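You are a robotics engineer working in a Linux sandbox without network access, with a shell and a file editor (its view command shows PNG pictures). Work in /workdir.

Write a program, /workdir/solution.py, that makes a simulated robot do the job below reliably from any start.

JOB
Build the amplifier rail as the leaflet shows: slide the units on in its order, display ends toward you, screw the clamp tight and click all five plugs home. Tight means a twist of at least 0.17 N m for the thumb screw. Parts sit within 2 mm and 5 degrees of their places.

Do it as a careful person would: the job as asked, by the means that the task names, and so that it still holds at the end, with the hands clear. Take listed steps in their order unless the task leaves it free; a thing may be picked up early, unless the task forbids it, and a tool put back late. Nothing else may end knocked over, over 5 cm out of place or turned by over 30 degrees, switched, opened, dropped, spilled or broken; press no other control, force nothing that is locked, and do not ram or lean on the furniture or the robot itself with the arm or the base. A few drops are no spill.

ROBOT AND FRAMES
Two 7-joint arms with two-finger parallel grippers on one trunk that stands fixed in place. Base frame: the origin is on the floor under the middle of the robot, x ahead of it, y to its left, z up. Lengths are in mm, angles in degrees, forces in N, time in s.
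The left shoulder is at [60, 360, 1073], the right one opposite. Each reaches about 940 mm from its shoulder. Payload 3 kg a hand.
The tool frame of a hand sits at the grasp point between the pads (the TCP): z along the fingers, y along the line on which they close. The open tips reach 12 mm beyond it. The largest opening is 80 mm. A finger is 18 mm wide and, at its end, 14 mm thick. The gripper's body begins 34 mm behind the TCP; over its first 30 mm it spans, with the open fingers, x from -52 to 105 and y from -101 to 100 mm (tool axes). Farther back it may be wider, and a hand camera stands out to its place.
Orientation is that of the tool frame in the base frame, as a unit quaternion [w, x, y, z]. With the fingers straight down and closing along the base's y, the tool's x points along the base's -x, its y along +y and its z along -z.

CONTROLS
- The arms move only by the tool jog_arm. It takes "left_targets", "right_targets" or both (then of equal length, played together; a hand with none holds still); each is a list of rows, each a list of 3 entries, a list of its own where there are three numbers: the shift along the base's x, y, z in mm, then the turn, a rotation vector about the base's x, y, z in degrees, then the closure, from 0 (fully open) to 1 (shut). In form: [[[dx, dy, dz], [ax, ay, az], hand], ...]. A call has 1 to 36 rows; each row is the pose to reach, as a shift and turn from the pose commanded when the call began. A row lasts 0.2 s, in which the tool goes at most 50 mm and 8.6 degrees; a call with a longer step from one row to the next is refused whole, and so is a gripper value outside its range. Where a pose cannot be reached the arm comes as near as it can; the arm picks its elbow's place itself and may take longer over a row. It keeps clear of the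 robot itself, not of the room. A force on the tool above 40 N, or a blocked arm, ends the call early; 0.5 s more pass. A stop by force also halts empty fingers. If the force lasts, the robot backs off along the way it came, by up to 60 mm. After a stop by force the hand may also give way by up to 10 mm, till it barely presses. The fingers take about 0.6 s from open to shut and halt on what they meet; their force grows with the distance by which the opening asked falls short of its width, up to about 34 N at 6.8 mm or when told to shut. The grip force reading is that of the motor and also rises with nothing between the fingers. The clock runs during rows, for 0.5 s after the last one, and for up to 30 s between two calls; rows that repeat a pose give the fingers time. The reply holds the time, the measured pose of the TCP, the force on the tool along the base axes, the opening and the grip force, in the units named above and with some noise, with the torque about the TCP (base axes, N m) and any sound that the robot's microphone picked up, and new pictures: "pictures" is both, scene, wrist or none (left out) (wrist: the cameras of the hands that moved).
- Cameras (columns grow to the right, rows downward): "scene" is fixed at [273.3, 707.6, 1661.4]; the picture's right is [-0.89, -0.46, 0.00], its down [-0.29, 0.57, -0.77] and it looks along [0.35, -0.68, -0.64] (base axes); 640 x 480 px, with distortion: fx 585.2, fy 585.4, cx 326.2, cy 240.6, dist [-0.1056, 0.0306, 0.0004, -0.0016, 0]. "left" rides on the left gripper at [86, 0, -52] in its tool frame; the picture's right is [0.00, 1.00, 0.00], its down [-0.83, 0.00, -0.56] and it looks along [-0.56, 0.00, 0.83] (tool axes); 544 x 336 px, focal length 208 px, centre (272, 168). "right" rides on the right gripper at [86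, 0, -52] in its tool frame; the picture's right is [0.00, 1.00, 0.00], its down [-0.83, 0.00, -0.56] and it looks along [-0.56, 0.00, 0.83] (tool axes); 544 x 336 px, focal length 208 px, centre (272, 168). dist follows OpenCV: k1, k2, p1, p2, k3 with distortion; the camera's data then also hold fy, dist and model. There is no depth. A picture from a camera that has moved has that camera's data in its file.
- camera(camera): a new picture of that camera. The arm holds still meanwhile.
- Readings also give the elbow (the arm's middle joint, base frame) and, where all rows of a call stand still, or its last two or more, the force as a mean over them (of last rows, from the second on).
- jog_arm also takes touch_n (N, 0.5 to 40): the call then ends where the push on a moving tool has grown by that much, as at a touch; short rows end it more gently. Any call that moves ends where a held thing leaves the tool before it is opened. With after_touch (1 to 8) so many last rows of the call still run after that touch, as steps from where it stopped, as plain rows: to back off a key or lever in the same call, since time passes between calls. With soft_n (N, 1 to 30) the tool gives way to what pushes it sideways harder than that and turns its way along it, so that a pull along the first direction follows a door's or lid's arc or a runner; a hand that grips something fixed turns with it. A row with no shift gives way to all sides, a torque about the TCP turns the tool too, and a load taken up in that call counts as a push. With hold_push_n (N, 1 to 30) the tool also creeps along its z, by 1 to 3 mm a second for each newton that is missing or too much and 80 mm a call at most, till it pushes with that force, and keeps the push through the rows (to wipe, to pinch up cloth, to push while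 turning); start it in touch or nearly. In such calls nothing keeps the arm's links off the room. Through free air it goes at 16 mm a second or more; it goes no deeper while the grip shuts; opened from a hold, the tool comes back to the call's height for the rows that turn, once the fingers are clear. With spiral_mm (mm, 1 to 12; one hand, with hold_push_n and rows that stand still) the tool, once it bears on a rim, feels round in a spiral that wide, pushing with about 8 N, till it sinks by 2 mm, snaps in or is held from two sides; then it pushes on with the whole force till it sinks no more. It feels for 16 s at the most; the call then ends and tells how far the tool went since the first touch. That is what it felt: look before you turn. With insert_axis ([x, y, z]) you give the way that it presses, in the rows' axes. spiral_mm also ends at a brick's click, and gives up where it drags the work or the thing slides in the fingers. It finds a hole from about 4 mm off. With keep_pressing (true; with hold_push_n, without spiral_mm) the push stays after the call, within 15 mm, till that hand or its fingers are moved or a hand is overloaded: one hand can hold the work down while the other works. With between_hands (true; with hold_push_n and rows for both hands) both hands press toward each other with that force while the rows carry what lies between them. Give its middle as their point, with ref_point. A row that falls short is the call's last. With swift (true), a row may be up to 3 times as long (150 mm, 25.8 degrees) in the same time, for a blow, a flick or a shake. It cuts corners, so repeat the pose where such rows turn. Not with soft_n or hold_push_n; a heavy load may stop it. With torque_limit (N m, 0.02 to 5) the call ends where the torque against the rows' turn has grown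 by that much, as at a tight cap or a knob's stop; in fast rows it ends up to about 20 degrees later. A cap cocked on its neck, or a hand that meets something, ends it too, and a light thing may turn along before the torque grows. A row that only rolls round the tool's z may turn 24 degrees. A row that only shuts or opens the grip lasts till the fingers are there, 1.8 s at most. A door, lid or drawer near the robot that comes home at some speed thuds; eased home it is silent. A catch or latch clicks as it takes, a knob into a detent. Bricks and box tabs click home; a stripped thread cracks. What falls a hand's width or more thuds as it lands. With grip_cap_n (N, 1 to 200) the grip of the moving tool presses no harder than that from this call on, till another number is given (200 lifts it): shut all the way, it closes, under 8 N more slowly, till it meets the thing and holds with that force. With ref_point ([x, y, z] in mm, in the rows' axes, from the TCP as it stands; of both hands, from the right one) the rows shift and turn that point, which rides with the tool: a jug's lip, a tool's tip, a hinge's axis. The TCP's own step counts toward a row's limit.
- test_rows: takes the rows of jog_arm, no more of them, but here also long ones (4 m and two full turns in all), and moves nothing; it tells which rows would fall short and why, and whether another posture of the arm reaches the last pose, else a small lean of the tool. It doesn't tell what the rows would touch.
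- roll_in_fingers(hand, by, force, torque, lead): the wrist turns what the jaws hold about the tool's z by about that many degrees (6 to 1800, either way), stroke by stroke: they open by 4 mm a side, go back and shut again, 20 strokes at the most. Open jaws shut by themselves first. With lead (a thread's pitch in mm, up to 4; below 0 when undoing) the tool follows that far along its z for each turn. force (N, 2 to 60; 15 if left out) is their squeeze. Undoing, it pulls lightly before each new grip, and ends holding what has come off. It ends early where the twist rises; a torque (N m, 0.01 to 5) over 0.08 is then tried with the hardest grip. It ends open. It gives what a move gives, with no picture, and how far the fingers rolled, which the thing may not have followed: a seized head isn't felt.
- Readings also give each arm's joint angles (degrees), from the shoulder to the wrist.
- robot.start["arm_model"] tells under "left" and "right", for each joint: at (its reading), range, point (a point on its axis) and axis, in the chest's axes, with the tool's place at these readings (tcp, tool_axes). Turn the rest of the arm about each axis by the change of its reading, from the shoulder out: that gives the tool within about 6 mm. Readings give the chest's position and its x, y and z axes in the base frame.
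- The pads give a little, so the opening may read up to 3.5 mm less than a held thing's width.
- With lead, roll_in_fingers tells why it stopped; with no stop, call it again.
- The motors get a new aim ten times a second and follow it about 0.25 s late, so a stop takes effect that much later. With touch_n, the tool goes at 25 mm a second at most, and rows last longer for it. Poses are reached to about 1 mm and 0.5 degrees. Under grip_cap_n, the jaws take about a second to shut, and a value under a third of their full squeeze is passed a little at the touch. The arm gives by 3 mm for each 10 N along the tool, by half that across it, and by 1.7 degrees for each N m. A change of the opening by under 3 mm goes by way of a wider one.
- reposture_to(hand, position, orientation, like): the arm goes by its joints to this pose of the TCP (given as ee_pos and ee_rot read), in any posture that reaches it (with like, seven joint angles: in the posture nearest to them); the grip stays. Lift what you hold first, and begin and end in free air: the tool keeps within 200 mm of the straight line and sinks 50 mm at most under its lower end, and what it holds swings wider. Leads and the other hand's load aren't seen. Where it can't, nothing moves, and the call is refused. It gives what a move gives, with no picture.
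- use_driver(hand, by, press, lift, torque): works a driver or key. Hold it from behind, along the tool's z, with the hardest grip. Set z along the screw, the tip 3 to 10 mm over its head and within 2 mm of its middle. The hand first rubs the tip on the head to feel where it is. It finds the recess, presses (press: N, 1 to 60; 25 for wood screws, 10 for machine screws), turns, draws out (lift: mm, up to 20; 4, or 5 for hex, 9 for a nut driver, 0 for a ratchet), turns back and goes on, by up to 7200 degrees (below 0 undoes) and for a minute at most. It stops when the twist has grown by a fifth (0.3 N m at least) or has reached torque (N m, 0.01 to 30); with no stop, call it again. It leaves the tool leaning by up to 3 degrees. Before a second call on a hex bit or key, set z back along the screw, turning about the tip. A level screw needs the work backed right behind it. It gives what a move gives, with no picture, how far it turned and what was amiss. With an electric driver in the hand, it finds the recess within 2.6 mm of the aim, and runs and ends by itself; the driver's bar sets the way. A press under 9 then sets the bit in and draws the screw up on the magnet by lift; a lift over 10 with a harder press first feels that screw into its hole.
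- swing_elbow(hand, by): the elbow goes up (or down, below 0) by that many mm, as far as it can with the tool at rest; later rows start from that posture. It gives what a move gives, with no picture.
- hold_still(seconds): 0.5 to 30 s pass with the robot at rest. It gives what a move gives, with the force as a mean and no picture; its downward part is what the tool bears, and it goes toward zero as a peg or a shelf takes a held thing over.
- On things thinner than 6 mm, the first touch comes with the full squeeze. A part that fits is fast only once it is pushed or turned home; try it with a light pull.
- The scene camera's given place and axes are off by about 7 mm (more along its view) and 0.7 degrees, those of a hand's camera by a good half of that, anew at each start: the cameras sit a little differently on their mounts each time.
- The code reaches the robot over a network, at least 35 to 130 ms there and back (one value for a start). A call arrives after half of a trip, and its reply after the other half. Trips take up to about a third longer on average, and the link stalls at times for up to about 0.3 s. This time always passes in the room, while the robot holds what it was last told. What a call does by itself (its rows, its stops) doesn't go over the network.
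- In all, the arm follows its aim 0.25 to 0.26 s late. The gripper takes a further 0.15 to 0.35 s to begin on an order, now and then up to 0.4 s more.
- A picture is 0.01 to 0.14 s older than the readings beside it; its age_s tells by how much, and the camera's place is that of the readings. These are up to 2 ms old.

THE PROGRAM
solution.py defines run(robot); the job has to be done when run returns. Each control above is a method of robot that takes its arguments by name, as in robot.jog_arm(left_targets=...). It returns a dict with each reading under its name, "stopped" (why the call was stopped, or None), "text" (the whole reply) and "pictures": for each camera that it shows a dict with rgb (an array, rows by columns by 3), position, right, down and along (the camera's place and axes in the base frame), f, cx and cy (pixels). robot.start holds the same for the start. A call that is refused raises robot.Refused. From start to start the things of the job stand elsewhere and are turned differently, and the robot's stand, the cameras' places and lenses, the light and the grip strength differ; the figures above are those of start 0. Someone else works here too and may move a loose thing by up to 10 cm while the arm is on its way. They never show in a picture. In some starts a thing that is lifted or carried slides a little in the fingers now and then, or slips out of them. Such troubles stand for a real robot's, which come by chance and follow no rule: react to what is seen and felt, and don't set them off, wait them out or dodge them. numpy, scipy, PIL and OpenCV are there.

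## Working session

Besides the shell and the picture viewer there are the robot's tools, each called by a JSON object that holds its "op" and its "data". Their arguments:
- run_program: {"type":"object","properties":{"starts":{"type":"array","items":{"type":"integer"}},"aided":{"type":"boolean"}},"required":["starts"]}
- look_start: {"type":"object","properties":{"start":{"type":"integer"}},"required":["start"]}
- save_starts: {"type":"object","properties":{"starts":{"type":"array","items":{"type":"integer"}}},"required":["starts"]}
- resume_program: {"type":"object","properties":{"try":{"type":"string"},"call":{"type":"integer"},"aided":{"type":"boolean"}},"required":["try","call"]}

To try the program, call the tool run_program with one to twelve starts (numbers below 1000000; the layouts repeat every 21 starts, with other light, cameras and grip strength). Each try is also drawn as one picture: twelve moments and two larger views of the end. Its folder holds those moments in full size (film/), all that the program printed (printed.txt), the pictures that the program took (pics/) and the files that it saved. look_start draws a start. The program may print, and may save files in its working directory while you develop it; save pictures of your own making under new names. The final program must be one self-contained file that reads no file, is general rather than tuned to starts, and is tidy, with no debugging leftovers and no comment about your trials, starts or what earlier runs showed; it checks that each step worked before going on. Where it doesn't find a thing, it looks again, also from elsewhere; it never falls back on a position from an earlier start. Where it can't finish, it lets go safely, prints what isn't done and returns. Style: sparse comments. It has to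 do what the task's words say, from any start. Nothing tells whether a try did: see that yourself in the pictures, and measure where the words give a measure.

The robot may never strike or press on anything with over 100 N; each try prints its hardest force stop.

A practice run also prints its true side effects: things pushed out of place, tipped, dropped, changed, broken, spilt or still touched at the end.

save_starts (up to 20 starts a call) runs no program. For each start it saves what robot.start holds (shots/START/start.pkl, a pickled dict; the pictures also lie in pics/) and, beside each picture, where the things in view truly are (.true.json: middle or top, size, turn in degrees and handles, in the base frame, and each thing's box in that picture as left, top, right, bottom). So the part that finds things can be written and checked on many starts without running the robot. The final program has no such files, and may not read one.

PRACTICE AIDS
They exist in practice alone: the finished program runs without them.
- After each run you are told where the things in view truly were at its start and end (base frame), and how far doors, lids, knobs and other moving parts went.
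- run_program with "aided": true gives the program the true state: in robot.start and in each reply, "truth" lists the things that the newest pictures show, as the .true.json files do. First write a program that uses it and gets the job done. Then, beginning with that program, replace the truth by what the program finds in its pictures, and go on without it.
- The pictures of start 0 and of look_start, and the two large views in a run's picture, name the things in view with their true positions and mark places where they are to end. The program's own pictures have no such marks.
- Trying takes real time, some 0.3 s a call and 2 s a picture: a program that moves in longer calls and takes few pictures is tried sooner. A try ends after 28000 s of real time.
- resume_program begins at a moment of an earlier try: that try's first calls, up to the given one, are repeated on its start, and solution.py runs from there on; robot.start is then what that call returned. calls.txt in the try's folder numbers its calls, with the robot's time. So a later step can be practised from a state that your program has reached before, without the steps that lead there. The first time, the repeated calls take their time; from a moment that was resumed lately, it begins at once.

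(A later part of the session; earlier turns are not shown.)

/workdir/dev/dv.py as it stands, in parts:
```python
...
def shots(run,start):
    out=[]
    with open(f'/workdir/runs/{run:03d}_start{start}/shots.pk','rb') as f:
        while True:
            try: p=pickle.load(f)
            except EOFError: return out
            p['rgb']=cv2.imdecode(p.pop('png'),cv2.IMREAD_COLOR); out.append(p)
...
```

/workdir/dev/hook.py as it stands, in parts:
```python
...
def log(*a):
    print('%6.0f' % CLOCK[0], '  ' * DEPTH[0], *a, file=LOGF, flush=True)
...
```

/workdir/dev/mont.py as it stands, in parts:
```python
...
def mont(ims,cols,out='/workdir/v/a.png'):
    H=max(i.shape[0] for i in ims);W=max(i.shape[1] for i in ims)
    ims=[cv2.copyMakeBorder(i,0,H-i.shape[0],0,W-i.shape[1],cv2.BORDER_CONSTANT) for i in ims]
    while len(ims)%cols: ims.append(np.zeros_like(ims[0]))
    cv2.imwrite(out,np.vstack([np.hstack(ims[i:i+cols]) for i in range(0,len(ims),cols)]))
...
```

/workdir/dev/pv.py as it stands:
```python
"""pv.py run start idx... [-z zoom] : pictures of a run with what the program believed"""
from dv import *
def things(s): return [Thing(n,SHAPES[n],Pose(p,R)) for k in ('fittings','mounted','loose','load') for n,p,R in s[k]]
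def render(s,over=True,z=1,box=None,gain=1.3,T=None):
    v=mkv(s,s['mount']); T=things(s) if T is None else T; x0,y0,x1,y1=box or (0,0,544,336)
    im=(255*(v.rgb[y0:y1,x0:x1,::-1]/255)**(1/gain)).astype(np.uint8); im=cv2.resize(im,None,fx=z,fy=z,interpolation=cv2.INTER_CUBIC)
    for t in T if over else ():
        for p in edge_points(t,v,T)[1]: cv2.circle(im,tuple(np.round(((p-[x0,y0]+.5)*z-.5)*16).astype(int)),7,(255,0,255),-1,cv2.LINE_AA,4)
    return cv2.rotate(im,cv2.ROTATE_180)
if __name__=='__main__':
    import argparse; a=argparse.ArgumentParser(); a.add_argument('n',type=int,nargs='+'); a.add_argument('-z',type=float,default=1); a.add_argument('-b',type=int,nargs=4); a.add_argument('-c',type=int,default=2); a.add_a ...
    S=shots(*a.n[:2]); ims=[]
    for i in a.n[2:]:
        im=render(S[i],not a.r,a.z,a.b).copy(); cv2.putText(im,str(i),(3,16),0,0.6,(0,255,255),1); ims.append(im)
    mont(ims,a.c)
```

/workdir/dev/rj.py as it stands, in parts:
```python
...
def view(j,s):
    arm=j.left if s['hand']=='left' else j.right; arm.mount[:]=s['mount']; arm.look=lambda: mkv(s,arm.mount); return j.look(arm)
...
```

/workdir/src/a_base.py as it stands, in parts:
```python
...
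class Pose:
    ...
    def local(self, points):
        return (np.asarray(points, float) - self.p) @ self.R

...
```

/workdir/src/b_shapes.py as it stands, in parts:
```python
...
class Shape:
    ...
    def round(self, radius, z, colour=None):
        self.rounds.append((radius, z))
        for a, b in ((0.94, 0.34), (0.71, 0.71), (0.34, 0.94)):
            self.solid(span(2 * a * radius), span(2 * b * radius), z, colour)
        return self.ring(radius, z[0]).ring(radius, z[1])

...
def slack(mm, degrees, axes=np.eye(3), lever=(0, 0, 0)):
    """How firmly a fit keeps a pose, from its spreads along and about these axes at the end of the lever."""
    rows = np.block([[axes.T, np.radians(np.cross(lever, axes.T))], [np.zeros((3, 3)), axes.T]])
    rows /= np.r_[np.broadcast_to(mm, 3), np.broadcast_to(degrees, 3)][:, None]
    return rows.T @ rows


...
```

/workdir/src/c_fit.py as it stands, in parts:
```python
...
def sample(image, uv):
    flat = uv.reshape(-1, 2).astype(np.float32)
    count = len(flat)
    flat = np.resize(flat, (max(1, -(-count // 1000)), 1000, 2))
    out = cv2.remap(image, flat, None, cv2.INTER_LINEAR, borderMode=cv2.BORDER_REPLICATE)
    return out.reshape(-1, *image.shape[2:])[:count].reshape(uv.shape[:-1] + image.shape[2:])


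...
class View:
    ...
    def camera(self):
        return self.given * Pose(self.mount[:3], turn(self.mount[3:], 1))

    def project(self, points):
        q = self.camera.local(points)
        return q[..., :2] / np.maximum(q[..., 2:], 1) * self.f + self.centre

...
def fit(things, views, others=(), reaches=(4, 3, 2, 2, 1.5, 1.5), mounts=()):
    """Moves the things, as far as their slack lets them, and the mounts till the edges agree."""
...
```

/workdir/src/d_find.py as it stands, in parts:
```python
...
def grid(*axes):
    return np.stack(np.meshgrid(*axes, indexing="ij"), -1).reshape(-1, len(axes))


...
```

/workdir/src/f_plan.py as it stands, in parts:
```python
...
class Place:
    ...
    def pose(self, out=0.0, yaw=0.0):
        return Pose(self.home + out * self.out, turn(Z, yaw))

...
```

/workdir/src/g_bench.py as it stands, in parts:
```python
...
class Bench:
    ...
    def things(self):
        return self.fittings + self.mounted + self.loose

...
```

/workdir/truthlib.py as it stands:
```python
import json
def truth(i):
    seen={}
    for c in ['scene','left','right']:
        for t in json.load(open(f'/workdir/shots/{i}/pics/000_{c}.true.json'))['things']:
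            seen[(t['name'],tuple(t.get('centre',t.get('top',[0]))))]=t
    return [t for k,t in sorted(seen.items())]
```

```bash
cd /workdir; ls dev runs 2>/dev/null | head -100; cat dev/truthlib.py dev/rj.py dev/t16.py dev/lg.sh
```

```text
dev:
__pycache__
ba.py
cal.py
cal2.py
collect.py
dbg.py
det.py
dv.py
ed.py
ex.py
exp17.py
g1.py
g2.py
hook.py
kin.py
lab.py
lg.sh
mont.py
pv.py
rj.py
st1.pkl
st1.py
st2.pkl
st2.py
st3.py
st4.py
st5.py
t10.py
t11.py
t12.py
t13.py
t14.py
t15.py
t16.py
t2.py
t3.py
t4.py
t5.py
t6.py
t7.py
t8.py
t9.py
tri.py

runs:
002_start7
003_start3
004_start3
005_start3
006_start3
007_start3
008_start0
008_start10
008_start13
008_start14
008_start2
008_start4
008_start5
008_start6
008_start7
008_start8
009_start7
010_start3
011_start3
012_start3
013_start3
014_start3
015_start3
016_start3
017_start3
018_start3
019_start3
020_start3
021_start3
022_start3
023_start3
024_start0
024_start1
024_start10
024_start2
024_start4
024_start5
024_start6
024_start7
024_start8
024_start9
025_start10
026_start22
026_start27
026_start29
026_start31
027_start21
027_start23
027_start28
027_start30
027_start48
027_start50
from pv import *
from cal import Fake
def restore(S,i,n):
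    s=S[i]; j=Job(Fake(n)); mk=lambda k:[Thing(a,SHAPES[a],Pose(p,R)) for a,p,R in s[k]]
    j.fittings,j.mounted,j.loose=mk('fittings'),mk('mounted'),mk('loose'); j.rail=j.fittings[0]
    j.room=[Thing("bench", BENCH, j.rail.pose), Thing("walls", WALLS, j.rail.pose)]; j.todo=PLACES[len(j.mounted):]
    return j
def view(j,s):
    arm=j.left if s['hand']=='left' else j.right; arm.mount[:]=s['mount']; arm.look=lambda: mkv(s,arm.mount); return j.look(arm)
def d(j,t): return '%s@%s yaw%.0f tilt%.1f q%.2f/%.2f'%(t.name,j.rail.pose.local(t.pose.p).round(1),heading(t.pose.R[:,0]),angle(t.pose.R[:,2],Z),t.score,t.support)
from rj import *
import copy
def occl(s): return [Thing(n,SHAPES[n],Pose(p,R)) for k in ('mounted','loose','load') for n,p,R in s[k]]
def ba(things,V,mount,oth,reaches=(3,2,1.5,1.5,1,1)): fit(things,V,oth,reaches,[mount])
for run,st in ((27,50),(27,48),(27,23),(27,30),(27,28),(27,21),(26,31),(26,22)):
    S=shots(run,st); k=next(i for i,s in enumerate(S) if s['name'] not in('survey','find_rail')); s=S[k]
    m0=s['mount'] if s['hand']=='right' else next(x['mount'] for x in S[k:] if x['hand']=='right')
    print(st,'used   ',m0.round(2),s['fittings'][0][1][:2].round(1))
    idx=[i for i in range(k) if S[i]['hand']=='right']
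    for label in ('rail','all'):
        m=m0.copy(); V=[mkv(S[i],m) for i in idx]; T=things(s)
        if label=='rail': ba(T[:1],V,m,T)
        else: ba([T[0]]+T[2:],V,m,T)
        print('   %-8s'%label,m.round(2),T[0].pose.p[:2].round(1),'%.2f'%T[0].support)
#!/bin/bash
# lg.sh run start [from to]
f=/workdir/runs/$(printf %03d $1)_start$2/log.txt
sed -n "${3:-1},${4:-\$}p" $f | sed -e 's/; the commanded pose is now the measured one//; s/ (the readings are from after the stop)//; s/ (right hand)//; s/ (left hand)//; s/stopped: stopped/stopped/; s/the force on the tool changed by as much as was asked.*/touch/; s/  */ /g; s/\[ /[/g; s/ \]/]/g' | grep -v "stops so far: [0-9]*$" | sed "s,hardest press.*stops so far: [0-9]*,," | grep -v '^ *[0-9]* align' | grep -v '^ *[0-9]* check_hold' | cut -c1-${W:-190}cat: dev/truthlib.py: No such file or directory
```

```bash
cd /workdir; ls; cat truthlib.py dev/dv.py dev/pv.py dev/cal.py dev/t5.py dev/ed.py; ls runs/027_start50 shots
```

```text
__pycache__
build.sh
dev
pics
runs
shots
solution.py
src
start0
truthlib.py
v
import json
def truth(i):
    seen={}
    for c in ['scene','left','right']:
        for t in json.load(open(f'/workdir/shots/{i}/pics/000_{c}.true.json'))['things']:
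            seen[(t['name'],tuple(t.get('centre',t.get('top',[0]))))]=t
    return [t for k,t in sorted(seen.items())]
import glob,pickle,sys,json
sys.path.insert(0,'/workdir')
from mont import mont,load,rd
import truthlib
for f in sorted(glob.glob('/workdir/src/[a-z]_*.py')): exec(compile(open(f).read(),f,'exec'))
RAIL,BOARD=SHAPES['rail'],SHAPES['board']
def mkview(s,mount):
    tool=Pose(s['tcp'],s['R']); w=s['hands'][s['hand']][2] if 'hands' in s else 80
    return View(s,mount,tool,w)
def draw(view,things,others=(),z=4,pad=14,gain=1.3,box=None):
    U=[edge_points(t,view,list(others)+list(things)) for t in things]
    uv=np.vstack([u[1] for u in U])
    if not len(uv): return np.zeros((10,10,3),np.uint8)
    lo=np.maximum(uv.min(0)-pad,0).astype(int); hi=np.minimum(uv.max(0)+pad,view.size).astype(int)
    if box is not None: lo,hi=np.array(box[:2]),np.array(box[2:])
    im=(255*(view.rgb[lo[1]:hi[1],lo[0]:hi[0],::-1]/255)**(1/gain)).astype(np.uint8)
    im=cv2.resize(im,None,fx=z,fy=z,interpolation=cv2.INTER_CUBIC)
    for p in uv: cv2.circle(im,tuple(np.round(((p-lo+.5)*z-.5)*16).astype(int)),10,(255,0,255),-1,cv2.LINE_AA,4)
    return cv2.rotate(im,cv2.ROTATE_180)
def shapefit(make,par,items,fixed=(),reaches=(3,2,1.5,1.5,1,1),others=()):
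    """items: list of (thing,views); alternate pose fit and parameter fit"""
    keys=[k for k in par if k not in fixed]
    for reach in reaches:
        sh=make(**par)
        for t,vs in items: t.shape=sh; fit([t],vs,others,reaches=(reach,))
        alt=[make(**{**par,k:par[k]+1e-4}) for k in keys]
        Js,Os,Ws=[],[],[]
        for n,(t,vs) in enumerate(items):
            for v in vs:
                P,uv,nr=edge_points(t,v,others)
                if len(P)<5: continue
                e=t.pose.local(v.camera.p); base=sh.outline(e)[0]; L=t.pose.local(P)
                idx=np.linalg.norm(L[:,None]-base[None],axis=2).argmin(1)
                o,w=find_edges(v,uv,nr,reach); J=np.zeros((len(P),len(keys)+6*len(items)))
                for j,a in enumerate(alt):
                    b=a.outline(e)[0]
                    if len(b)==len(base): J[:,j]=((v.project(t.pose(b[idx]))-uv)*nr).sum(1)/1e-4
                for j in range(6):
                    d=np.zeros(6); d[j]=1e-3
                    J[:,len(keys)+6*n+j]=((v.project(Pose(t.pose.p+d[:3],turn(d[3:],1)@t.pose.R)(L))-uv)*nr).sum(1)/1e-3
                Js.append(J);Os.append(o);Ws.append(w)
        J,o,w0=np.vstack(Js),np.concatenate(Os),np.concatenate(Ws)
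        Pr=np.eye(J.shape[1])*.3
        for n,(t,vs) in enumerate(items): a=len(keys)+6*n; Pr[a:a+6,a:a+6]=t.slack
        s=np.zeros(J.shape[1])
        for _ in range(5):
            w=w0/(1+((o-J@s)/(.4*reach))**2)**2; H=J.T@(J*w[:,None])+Pr; s=np.linalg.solve(H,J.T@(w*o))
        for j,k in enumerate(keys): par[k]+=s[j]
    sd=np.sqrt(np.diag(np.linalg.inv(H)))*.4
    print(' '.join('%s=%.2f(%.2f)'%(k,par[k],sd[j]) for j,k in enumerate(keys)),'| med res %.2f'%np.median(np.abs(o[w0>.5])))
    return par
def shots(run,start):
    out=[]
    with open(f'/workdir/runs/{run:03d}_start{start}/shots.pk','rb') as f:
        while True:
            try: p=pickle.load(f)
            except EOFError: return out
            p['rgb']=cv2.imdecode(p.pop('png'),cv2.IMREAD_COLOR); out.append(p)
def mkv(s,mount): return View(s,mount,Pose(s['tcp'],s['R']),s['opening'])
np.set_printoptions(suppress=True,linewidth=170)
"""pv.py run start idx... [-z zoom] : pictures of a run with what the program believed"""
from dv import *
def things(s): return [Thing(n,SHAPES[n],Pose(p,R)) for k in ('fittings','mounted','loose','load') for n,p,R in s[k]]
def render(s,over=True,z=1,box=None,gain=1.3,T=None):
    v=mkv(s,s['mount']); T=things(s) if T is None else T; x0,y0,x1,y1=box or (0,0,544,336)
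    im=(255*(v.rgb[y0:y1,x0:x1,::-1]/255)**(1/gain)).astype(np.uint8); im=cv2.resize(im,None,fx=z,fy=z,interpolation=cv2.INTER_CUBIC)
    for t in T if over else ():
        for p in edge_points(t,v,T)[1]: cv2.circle(im,tuple(np.round(((p-[x0,y0]+.5)*z-.5)*16).astype(int)),7,(255,0,255),-1,cv2.LINE_AA,4)
    return cv2.rotate(im,cv2.ROTATE_180)
if __name__=='__main__':
    import argparse; a=argparse.ArgumentParser(); a.add_argument('n',type=int,nargs='+'); a.add_argument('-z',type=float,default=1); a.add_argument('-b',type=int,nargs=4); a.add_argument('-c',type=int,default=2); a.add_argument('-r',action='store_true'); a=a.parse_args()
    S=shots(*a.n[:2]); ims=[]
    for i in a.n[2:]:
        im=render(S[i],not a.r,a.z,a.b).copy(); cv2.putText(im,str(i),(3,16),0,0.6,(0,255,255),1); ims.append(im)
    mont(ims,a.c)
from dv import *
import time
NOM={0:(725,-37),1:(725,-37),2:(775,-37),3:(725,-87),4:(775,-37),5:(725,-87),6:(725,-37),7:(725,-37),8:(775,-37),9:(725,-137),10:(725,-87)}
class Fake:
    def __init__(s,n): s.start=pickle.load(open(f'/workdir/shots/{n%21}/start.pkl','rb'))
def bench(n): return Bench(Fake(n))
def see(b,s):
    arm=b.left if s['hand']=='left' else b.right
    arm.look=lambda: mkv(s,arm.mount)
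    return b.look(arm)
if __name__=='__main__':
  b=bench(0); a=b.right; q=np.array([9.4,13.7,5.2,124.9,-1.9,41.5,15.8])
  for q in (q,np.array([-7.9,54.9,-0.3,59.,0.4,66.2,-8.7])):
   for d in (40,70,100):
    q2=a.swivel(q,d); print(d,q2.round(),a.chain(q2)[1][3].round(),(a.chain((q+q2)/2)[0].p-a.chain(q)[0].p).round(1))
  for n in NOM:
    S=shots(23 if n==3 else 24,n); b=bench(n); v=see(b,S[0]); t0=time.time()
    sp=spots_for('rail',[v],((560,950),(-500,200)),[])
    print(n,[(round(x,2),p.round().tolist()) for x,p in sp[:3]])
    for x,p in sp[:3]:
        t=search_at('rail',p,[v],[])
        if t: print('    ',(t.pose.p[:2]-NOM[n]).round(1),round(heading(t.pose.R[:,0]),1),round(t.score,2),round(t.support,2))
    t=Thing('rail',RAIL,Pose([*NOM[n],740],turn(Z,-90))); fit([t],[v],reaches=(5,4,3,2,1.5)); print('   true',(t.pose.p[:2]-NOM[n]).round(1),round(rate(t,[v]),2),round(t.support,2),round(time.time()-t0,1))
# offline planning test from the survey pictures
from det import *
import os
def job(n):
    f='/tmp/stock%d.pk'%n
    if not os.path.exists(f):
        S,b,V,T=prep(n,23 if n==3 else 24); b.fittings.append(find_leaflet(b.rail,V)); b.fittings.append(find('board',V,b.area(),b.fittings)); b.take_stock(V,b.area())
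        pickle.dump([(t.name,t.pose.p,t.pose.R) for t in b.things],open(f,'wb'))
    j=Job(Fake(n)); T=[Thing(a,SHAPES[a],Pose(p,R)) for a,p,R in pickle.load(open(f,'rb'))]
    j.rail=T[0]; j.fittings=T[:3]; j.loose=T[3:]; j.room=[Thing("bench", BENCH, j.rail.pose), Thing("walls", WALLS, j.rail.pose)]
    j.right.home=j.rail.pose * Pose([350, -90, 190], pointing(90)); return j
def fake(j,out):
    d=lambda t:'%s%s/%.0f'%(t.name[:3],j.rail.pose.local(t.middle).round().astype(int).tolist(),askew(t.name,t.pose.R))
    def pick(arm,part,grip,margin):
        j.loose.remove(part); arm.load,arm.hold=part,grip; out.append('%s %s m%s lean%.0f'%(arm.side[0],d(part),margin,angle((part.pose*grip.pose).R[:,2],-Z))+(' tw%d'%grip.twist if grip.twist else ''))
    def put(arm,pose):
        t=Thing(arm.load.name,arm.load.shape,pose); j.loose.append(t); arm.load=None; out[-1]='SHIFT '+out[-1]+'->'+d(t)
    j.pick,j.put_down=pick,put
if __name__=='__main__':
  for n in map(int,sys.argv[1:]):
    j=job(n); out=[]; fake(j,out); t0=time.time()
    print(n,'ways',[len(j.ways_in(p)) for p in PLACES],'%.0fs'%(time.time()-t0))
    for p in PLACES:
        t0=time.time()
        try: j.fetch(p)
        except Trouble as e: out.append('FAIL %s'%e); j.loose.remove(j.candidates(p)[0])
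        if time.time()-t0>3: out.append('(%.0fs)'%(time.time()-t0))
        j.right.load=None; j.mounted+=j.assembly([p]); j.todo.pop(0)
    print('   '+' | '.join(o for o in out if not (o.startswith('r ') and o.endswith('m3 lean0'))),flush=True)
def sub(f, old, new, count=1):
    p='/workdir/src/'+f; s=open(p).read()
    assert s.count(old)==count, (f, s.count(old), old[:80])
    open(p,'w').write(s.replace(old,new))
def between(f, start, end, new):
    p='/workdir/src/'+f; s=open(p).read()
    assert s.count(start)==1, (f, s.count(start), start)
    i=s.index(start); j=s.index(end,i) if end else len(s)
    open(p,'w').write(s[:i]+new+s[j:])
runs/027_start50:
calls.txt
film
film.png
log.txt
pics
printed.txt
shots.pk
solution.py

shots:
0
1
10
11
12
13
14
15
16
17
18
19
2
3
4
5
6
7
8
9
```

```bash
cd /workdir; cp -r src /tmp/src_ctx6; cd dev; for rs in "26 22" "26 31" "26 27" "26 29" "27 48" "27 50" "27 23" "27 30" "27 28" "27 21"; do set -- $rs; echo "== $rs"; ./lg.sh $1 $2 | grep -A3 -E "hover (right|left) end unit" | grep -E "hover|pic" | cut -c1-150; done 2>&1 | head -70
```

```text
== 26 22
 432 hover right end unit@[411.9 -29.8 18.] yaw166 tilt0 q0.78/0.67 grip[5. 0. 27.] z[0. 0. -1.] w72 3
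 438 pic 38
== 26 31
 425 hover right end unit@[408.5 -50.6 18.] yaw46 tilt0 q0.69/0.63 grip[5. 0. 27.] z[0. 0. -1.] w72 3
 430 pic 37
== 26 27
 472 hover right end unit@[295.9 33.5 18.] yaw-69 tilt0 q0.69/0.51 grip[5. 0. 27.] z[0. 0. -1.] w72 3
 477 pic 47
 525 hover right end unit@[86.9 0.3 39.4] yaw-90 tilt31 q0.67/0.47 grip[5. 0. 27.] z[0. 0. -1.] w72 3
 540 pic 53
 540 hover right end unit@[86.4 0.6 38.2] yaw90 tilt32 q0.67/0.47 grip[5. 0. 27.] z[0. 0. -1.] w72 3
 548 pic 54
 576 hover right end unit@[86.8 0.6 38.8] yaw91 tilt31 q0.60/0.60 grip[5. 0. 27.] z[0. 0. -1.] w72 3
 589 pic 58
 683 hover right end unit@[87. 0.5 39.] yaw90 tilt30 q0.60/0.57 grip[5. 0. 27.] z[0. 0. -1.] w72 3
 701 pic 75
 729 hover right end unit@[86.8 0.3 39.1] yaw90 tilt31 q0.65/0.59 grip[5. 0. 27.] z[0. 0. -1.] w72 3
 744 pic 79
 773 hover right end unit@[86.7 0.5 39.1] yaw90 tilt30 q0.61/0.56 grip[5. 0. 27.] z[0. 0. -1.] w72 3
 786 pic 83
 786 hover right end unit@[88.2 0.5 38.6] yaw-90 tilt148 q0.61/0.56 grip[10.8 0. 21.1] z[-0.73 0. 0.69] w72 3
 795 pic 84
 856 hover right end unit@[85.5 0.1 38.2] yaw90 tilt32 q0.61/0.56 grip[5. 0. 27.] z[0. 0. -1.] w72 3
 866 pic 98
 866 hover right end unit@[88.2 0.6 38.5] yaw-90 tilt149 q0.61/0.56 grip[10.7 0. 21.1] z[-0.73 0. 0.69] w72 3
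 875 pic 99
 875 hover right end unit@[85.8 0. 38.6] yaw89 tilt32 q0.61/0.56 grip[5. 0. 27.] z[0. 0. -1.] w72 3
 883 pic 100
 883 hover right end unit@[88.4 0.5 38.4] yaw-91 tilt148 q0.61/0.56 grip[10.8 0. 21.1] z[-0.73 0. 0.69] w72 3
 892 pic 101
== 26 29
 652 hover left end unit@[-43.5 17.1 15.2] yaw-82 tilt36 q0.33/0.41 grip[8.1 0. 19.6] z[-0.36 -0. -0.93] w72 3
 678 pic 74
 697 hover right end unit@[-4. -129.5 37.1] yaw-92 tilt44 q0.37/0.39 grip[-0. 1.9 20.3] z[0. -0.43 -0.9] w12 3
 715 pic 78
 1743 hover right end unit@[-5.2 12.4 18.5] yaw-90 tilt12 q0.31/0.52 grip[0. 30.6 39.7] z[0. 0.45 -0.89] w12 twist15 1.5
 1781 pic 251
 2205 hover right end unit@[42.7 0.5 58.6] yaw98 tilt90 q0.29/0.43 grip[9.9 0. 18.] z[-0.64 0.77 0.] w36 3
 2238 pic 320
== 27 48
 404 hover right end unit@[295.7 32.5 18.] yaw-70 tilt0 q0.65/0.51 grip[5. 0. 27.] z[0. 0. -1.] w72 3
 408 pic 35
== 27 50
 696 hover right end unit@[355.8 164.8 18.] yaw-17 tilt0 q0.78/0.48 grip[0. -10.8 41.7] z[-0. 0.71 -0.71] w12 twist-45 1.5
 706 pic 58
 732 hover right end unit@[360.8 0.5 18.] yaw-40 tilt0 q0.00/0.00 grip[5. 0. 27.] z[0. 0. -1.] w72 3
 740 pic 60
== 27 23
 144 hover right end unit@[190.3 62.4 18.] yaw12 tilt0 q0.62/0.62 grip[0. 0. 21.] z[-0. 0. -1.] w72 3
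 151 pic 18
 524 hover right end unit@[255.5 1.3 18.] yaw60 tilt0 q0.00/0.00 grip[5. 0. 27.] z[0. 0. -1.] w72 3
 542 pic 38
 574 hover right end unit@[236.3 37.2 6.] yaw66 tilt90 q0.82/0.72 grip[-10.1 10.8 18.] z[0.71 -0.71 -0.] w36 3
 596 pic 42
 642 hover right end unit@[270.6 0.2 36.] yaw40 tilt90 q0.00/0.00 grip[0. 10. 18.] z[0. -1. -0.] w12 3
 662 pic 43
 689 hover right end unit@[270.3 -0.5 36.] yaw180 tilt90 q0.00/0.00 grip[0. 15. 24.2] z[-0. -0.77 -0.64] w12 3
 712 pic 45
 741 hover right end unit@[270.2 -0.5 18.] yaw60 tilt0 q0.00/0.00 grip[5. 0. 27.] z[0. 0. -1.] w72 3
 763 pic 47
 882 hover right end unit@[77.9 0.6 33.3] yaw-90 tilt1 q0.54/0.63 grip[5. 0. 27.] z[0. 0. -1.] w72 0.5
 892 pic 66
== 27 30
 84 hover right end unit@[172. -78.7 18.] yaw142 tilt0 q0.72/0.61 grip[0. 0. 21.] z[0. -0. -1.] w12 3
 124 pic 16
 788 hover right end unit@[165.7 -150.2 18.] yaw140 tilt0 q0.00/0.00 grip[5. 0. 27.] z[0. 0. -1.] w72 3
 795 pic 67
== 27 28
 146 hover right end unit@[164.8 -66.7 18.] yaw-5 tilt0 q0.73/0.43 grip[0. 0. 24.] z[0. -0. -1.] w12 3
```

```bash
cd /workdir/dev; cat > t17.py <<'E'
from rj import *
CASES=[(26,22,38),(26,22,39),(26,31,37),(26,31,38),(26,27,47),(26,27,48),(27,48,35),(27,48,36),(27,50,58),(27,50,59),(27,50,60),(27,50,61),(27,23,18),(27,23,19),(27,23,38),(27,23,42),(27,23,43),(27,23,45),(27,23,47),(27,23,48),(27,30,16),(27,30,17),(27,30,67),(27,30,68),(27,30,69)]
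def case(run,st,i,cache={}):
    if (run,st) not in cache: cache[run,st]=shots(run,st)
    s=cache[run,st][i]; v=mkv(s,s['mount']); T=things(s)
    t=next((t for t in T if t.name=='end unit'),None)
    if t is None: return None
    t.slack=slack([3,3,3 if s['load'] else .1],[2,2,5] if s['load'] else [.1,.1,5])
    fit([t],[v],T,(4,3,2,2,1.5,1.5)); return s,v,t,T
if __name__=='__main__':
  ims=[]
  for c in CASES:
    r=case(*c)
    if not r: continue
    s,v,t,T=r; uv=v.project(t.pose(t.shape.corners)); m=uv.mean(0).astype(int); x0=int(np.clip(m[0]-90,0,364)); y0=int(np.clip(m[1]-55,0,226))
    im=render(s,False,1.5,(x0,y0,x0+180,y0+110),2.0).copy(); cv2.putText(im,'%d/%d %s'%(c[1],c[2],s['name'][:5]),(3,14),0,0.45,(0,255,255),1); ims.append(im)
  mont(ims,5)
E
python t17.py
```

```text
(no output)
```

View /workdir/v/a.png

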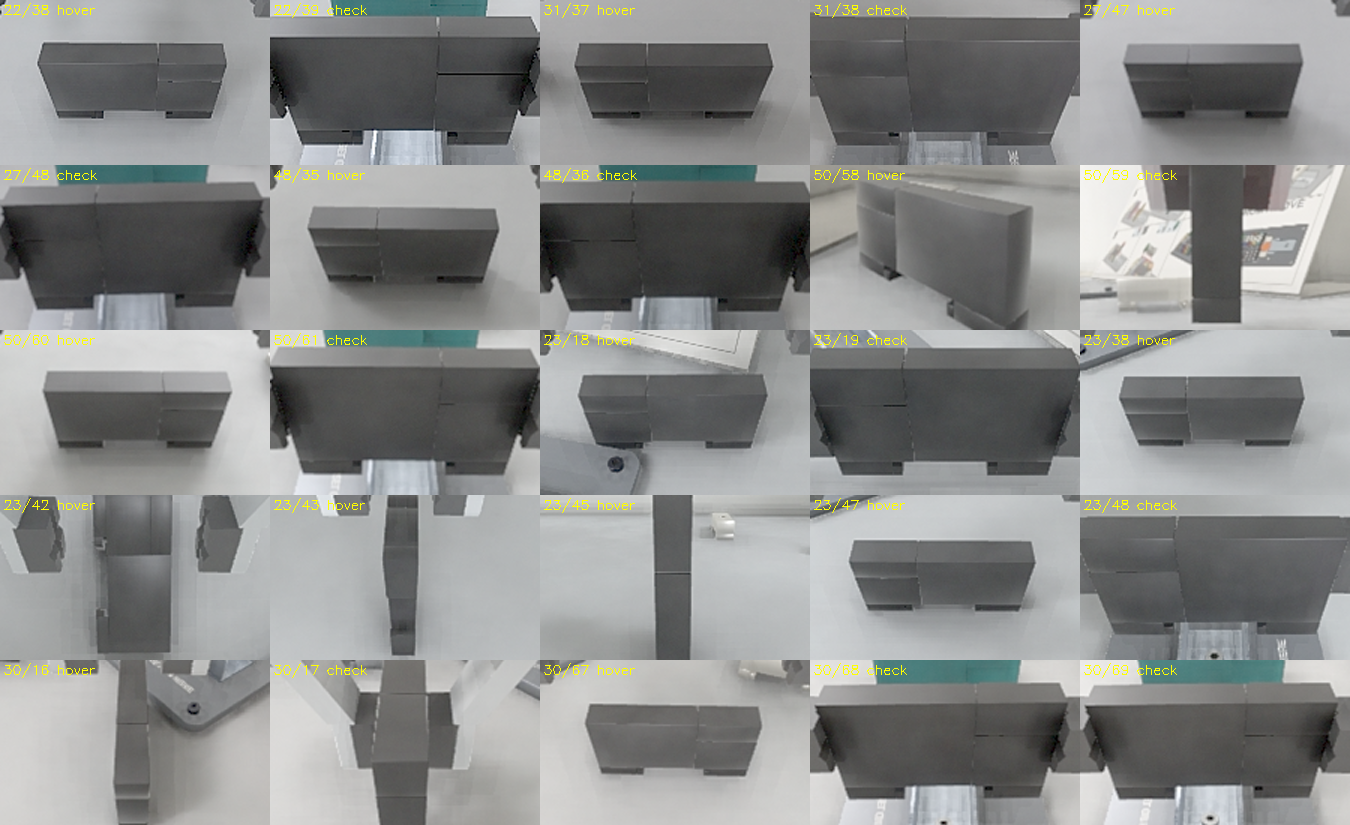

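```bash
cd /workdir/dev; cat > t18.py <<'E'
from t17 import *
def seam(thing, view):
    """How much more clearly the end unit's seam shows on the side of the sockets than on the other."""
    out = []
    face = 6 * np.sign(thing.pose.local(view.camera.p)[0])
    for side in (1, -1):
        lines = [(grid([face], [side * 11], np.arange(9, 34, 0.7)), Y), (grid([face], side * np.arange(13, 29, 0.7), [26.5]), Z), (grid(np.arange(-4, 4.1, 0.7), [side * 11], [36]), Y)]
        res = []
        for points, across in lines:
            strip = thing.pose(points[:, None] + np.arange(-3, 3.1, 0.25)[:, None] * across)
            grey = np.log(sample(view.rgb, view.project(strip)).mean(2) + 4)
            ridge = np.abs(2 * grey[:, 4:-4] - grey[:, :-8] - grey[:, 8:])
            res.append(np.median(ridge.max(1)))
        out.append(res)
    return np.array(out)
for c in CASES:
    r=case(*c)
    if not r: continue
    s,v,t,T=r; e=t.pose.local(v.camera.p); o=seam(t,v)
    print(c,s['name'][:5],'eye',e.round(),'sup %.2f'%t.support,(100*o).round(1).tolist(),'ratio %.2f'%(o[0].sum()/o[1].sum()))
E
python t18.py
```

```text
(26, 22, 38) hover eye [ 90.   5. 121.] sup 0.66 [[31.200000762939453, 42.099998474121094, 94.80000305175781], [6.099999904632568, 6.699999809265137, 5.199999809265137]] ratio 9.31
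(26, 22, 39) check eye [91.  5. 75.] sup 0.73 [[51.70000076293945, 231.5, 95.0], [8.100000381469727, 8.300000190734863, 3.200000047683716]] ratio 19.34
(26, 31, 37) hover eye [-81.   3. 121.] sup 0.61 [[36.79999923706055, 103.0999984741211, 96.0], [8.100000381469727, 8.199999809265137, 6.699999809265137]] ratio 10.23
(26, 31, 38) check eye [-82.   3.  77.] sup 0.65 [[38.79999923706055, 37.29999923706055, 72.0], [6.5, 6.699999809265137, 4.699999809265137]] ratio 8.26
(26, 27, 47) hover eye [100.   4. 120.] sup 0.54 [[9.600000381469727, 6.599999904632568, 2.299999952316284], [17.799999237060547, 25.5, 25.799999237060547]] ratio 0.27
(26, 27, 48) check eye [99.  1. 76.] sup 0.66 [[9.199999809265137, 9.699999809265137, 3.799999952316284], [19.5, 14.800000190734863, 50.20000076293945]] ratio 0.27
(27, 48, 35) hover eye [ 87.   7. 120.] sup 0.46 [[12.899999618530273, 9.800000190734863, 3.0], [35.79999923706055, 49.70000076293945, 54.400001525878906]] ratio 0.18
(27, 48, 36) check eye [89.  3. 75.] sup 0.67 [[11.100000381469727, 12.100000381469727, 4.900000095367432], [38.0, 119.69999694824219, 56.5]] ratio 0.13
(27, 50, 58) hover eye [-68. -76.  57.] sup 0.49 [[36.0, 29.299999237060547, 9.899999618530273], [4.800000190734863, 4.800000190734863, 3.9000000953674316]] ratio 5.56
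(27, 50, 59) check eye [  -1. -105.   12.] sup 0.44 [[0.4000000059604645, 4.199999809265137, 1.899999976158142], [8.0, 101.30000305175781, 3.200000047683716]] ratio 0.06
(27, 50, 60) hover eye [ 92.  -2. 116.] sup 0.48 [[20.5, 30.600000381469727, 44.599998474121094], [8.100000381469727, 6.0, 4.800000190734863]] ratio 5.07
(27, 50, 61) check eye [95.  0. 75.] sup 0.73 [[19.899999618530273, 15.100000381469727, 33.70000076293945], [7.599999904632568, 7.699999809265137, 2.700000047683716]] ratio 3.80
(27, 23, 18) hover eye [-89.  -2. 122.] sup 0.55 [[20.799999237060547, 28.700000762939453, 41.79999923706055], [6.699999809265137, 5.800000190734863, 6.199999809265137]] ratio 4.87
(27, 23, 19) check eye [-90.  -2.  76.] sup 0.76 [[37.79999923706055, 27.899999618530273, 59.79999923706055], [7.599999904632568, 9.100000381469727, 5.199999809265137]] ratio 5.71
(27, 23, 38) hover eye [-83.  -5. 129.] sup 0.58 [[57.5, 69.5, 67.30000305175781], [5.699999809265137, 6.300000190734863, 4.900000095367432]] ratio 11.51
(27, 23, 42) hover eye [-157.  -14.   20.] sup 0.67 [[66.80000305175781, 28.200000762939453, 42.099998474121094], [5.199999809265137, 5.599999904632568, 5.699999809265137]] ratio 8.36
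(27, 23, 43) hover eye [ -4. 111. -71.] sup 0.83 [[8.199999809265137, 12.300000190734863, 6.0], [6.599999904632568, 11.5, 4.300000190734863]] ratio 1.19
(27, 23, 45) hover eye [  0.  45. 129.] sup 0.76 [[5.900000095367432, 7.5, 100.19999694824219], [8.399999618530273, 7.800000190734863, 6.800000190734863]] ratio 4.93
(27, 23, 47) hover eye [-83.  -3. 127.] sup 0.66 [[53.900001525878906, 36.20000076293945, 21.700000762939453], [6.400000095367432, 6.199999809265137, 5.300000190734863]] ratio 6.26
(27, 23, 48) check eye [-86.  -2.  81.] sup 0.61 [[34.79999923706055, 32.599998474121094, 49.79999923706055], [6.800000190734863, 6.300000190734863, 5.0]] ratio 6.49
(27, 30, 16) hover eye [ -3.  88. 122.] sup 0.66 [[8.0, 6.099999904632568, 70.9000015258789], [18.299999237060547, 10.600000381469727, 3.200000047683716]] ratio 2.65
(27, 30, 17) check eye [-3. 89. 78.] sup 0.72 [[6.300000190734863, 19.799999237060547, 60.099998474121094], [4.199999809265137, 4.699999809265137, 2.200000047683716]] ratio 7.74
(27, 30, 67) hover eye [ 94.   4. 128.] sup 0.55 [[18.200000762939453, 23.799999237060547, 19.299999237060547], [4.400000095367432, 3.0999999046325684, 4.5]] ratio 5.11
(27, 30, 68) check eye [95.  4. 82.] sup 0.71 [[22.100000381469727, 29.0, 25.100000381469727], [6.699999809265137, 6.5, 2.700000047683716]] ratio 4.78
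(27, 30, 69) check eye [94.  4. 82.] sup 0.71 [[18.399999618530273, 25.700000762939453, 26.5], [6.699999809265137, 7.199999809265137, 2.299999952316284]] ratio 4.36
```

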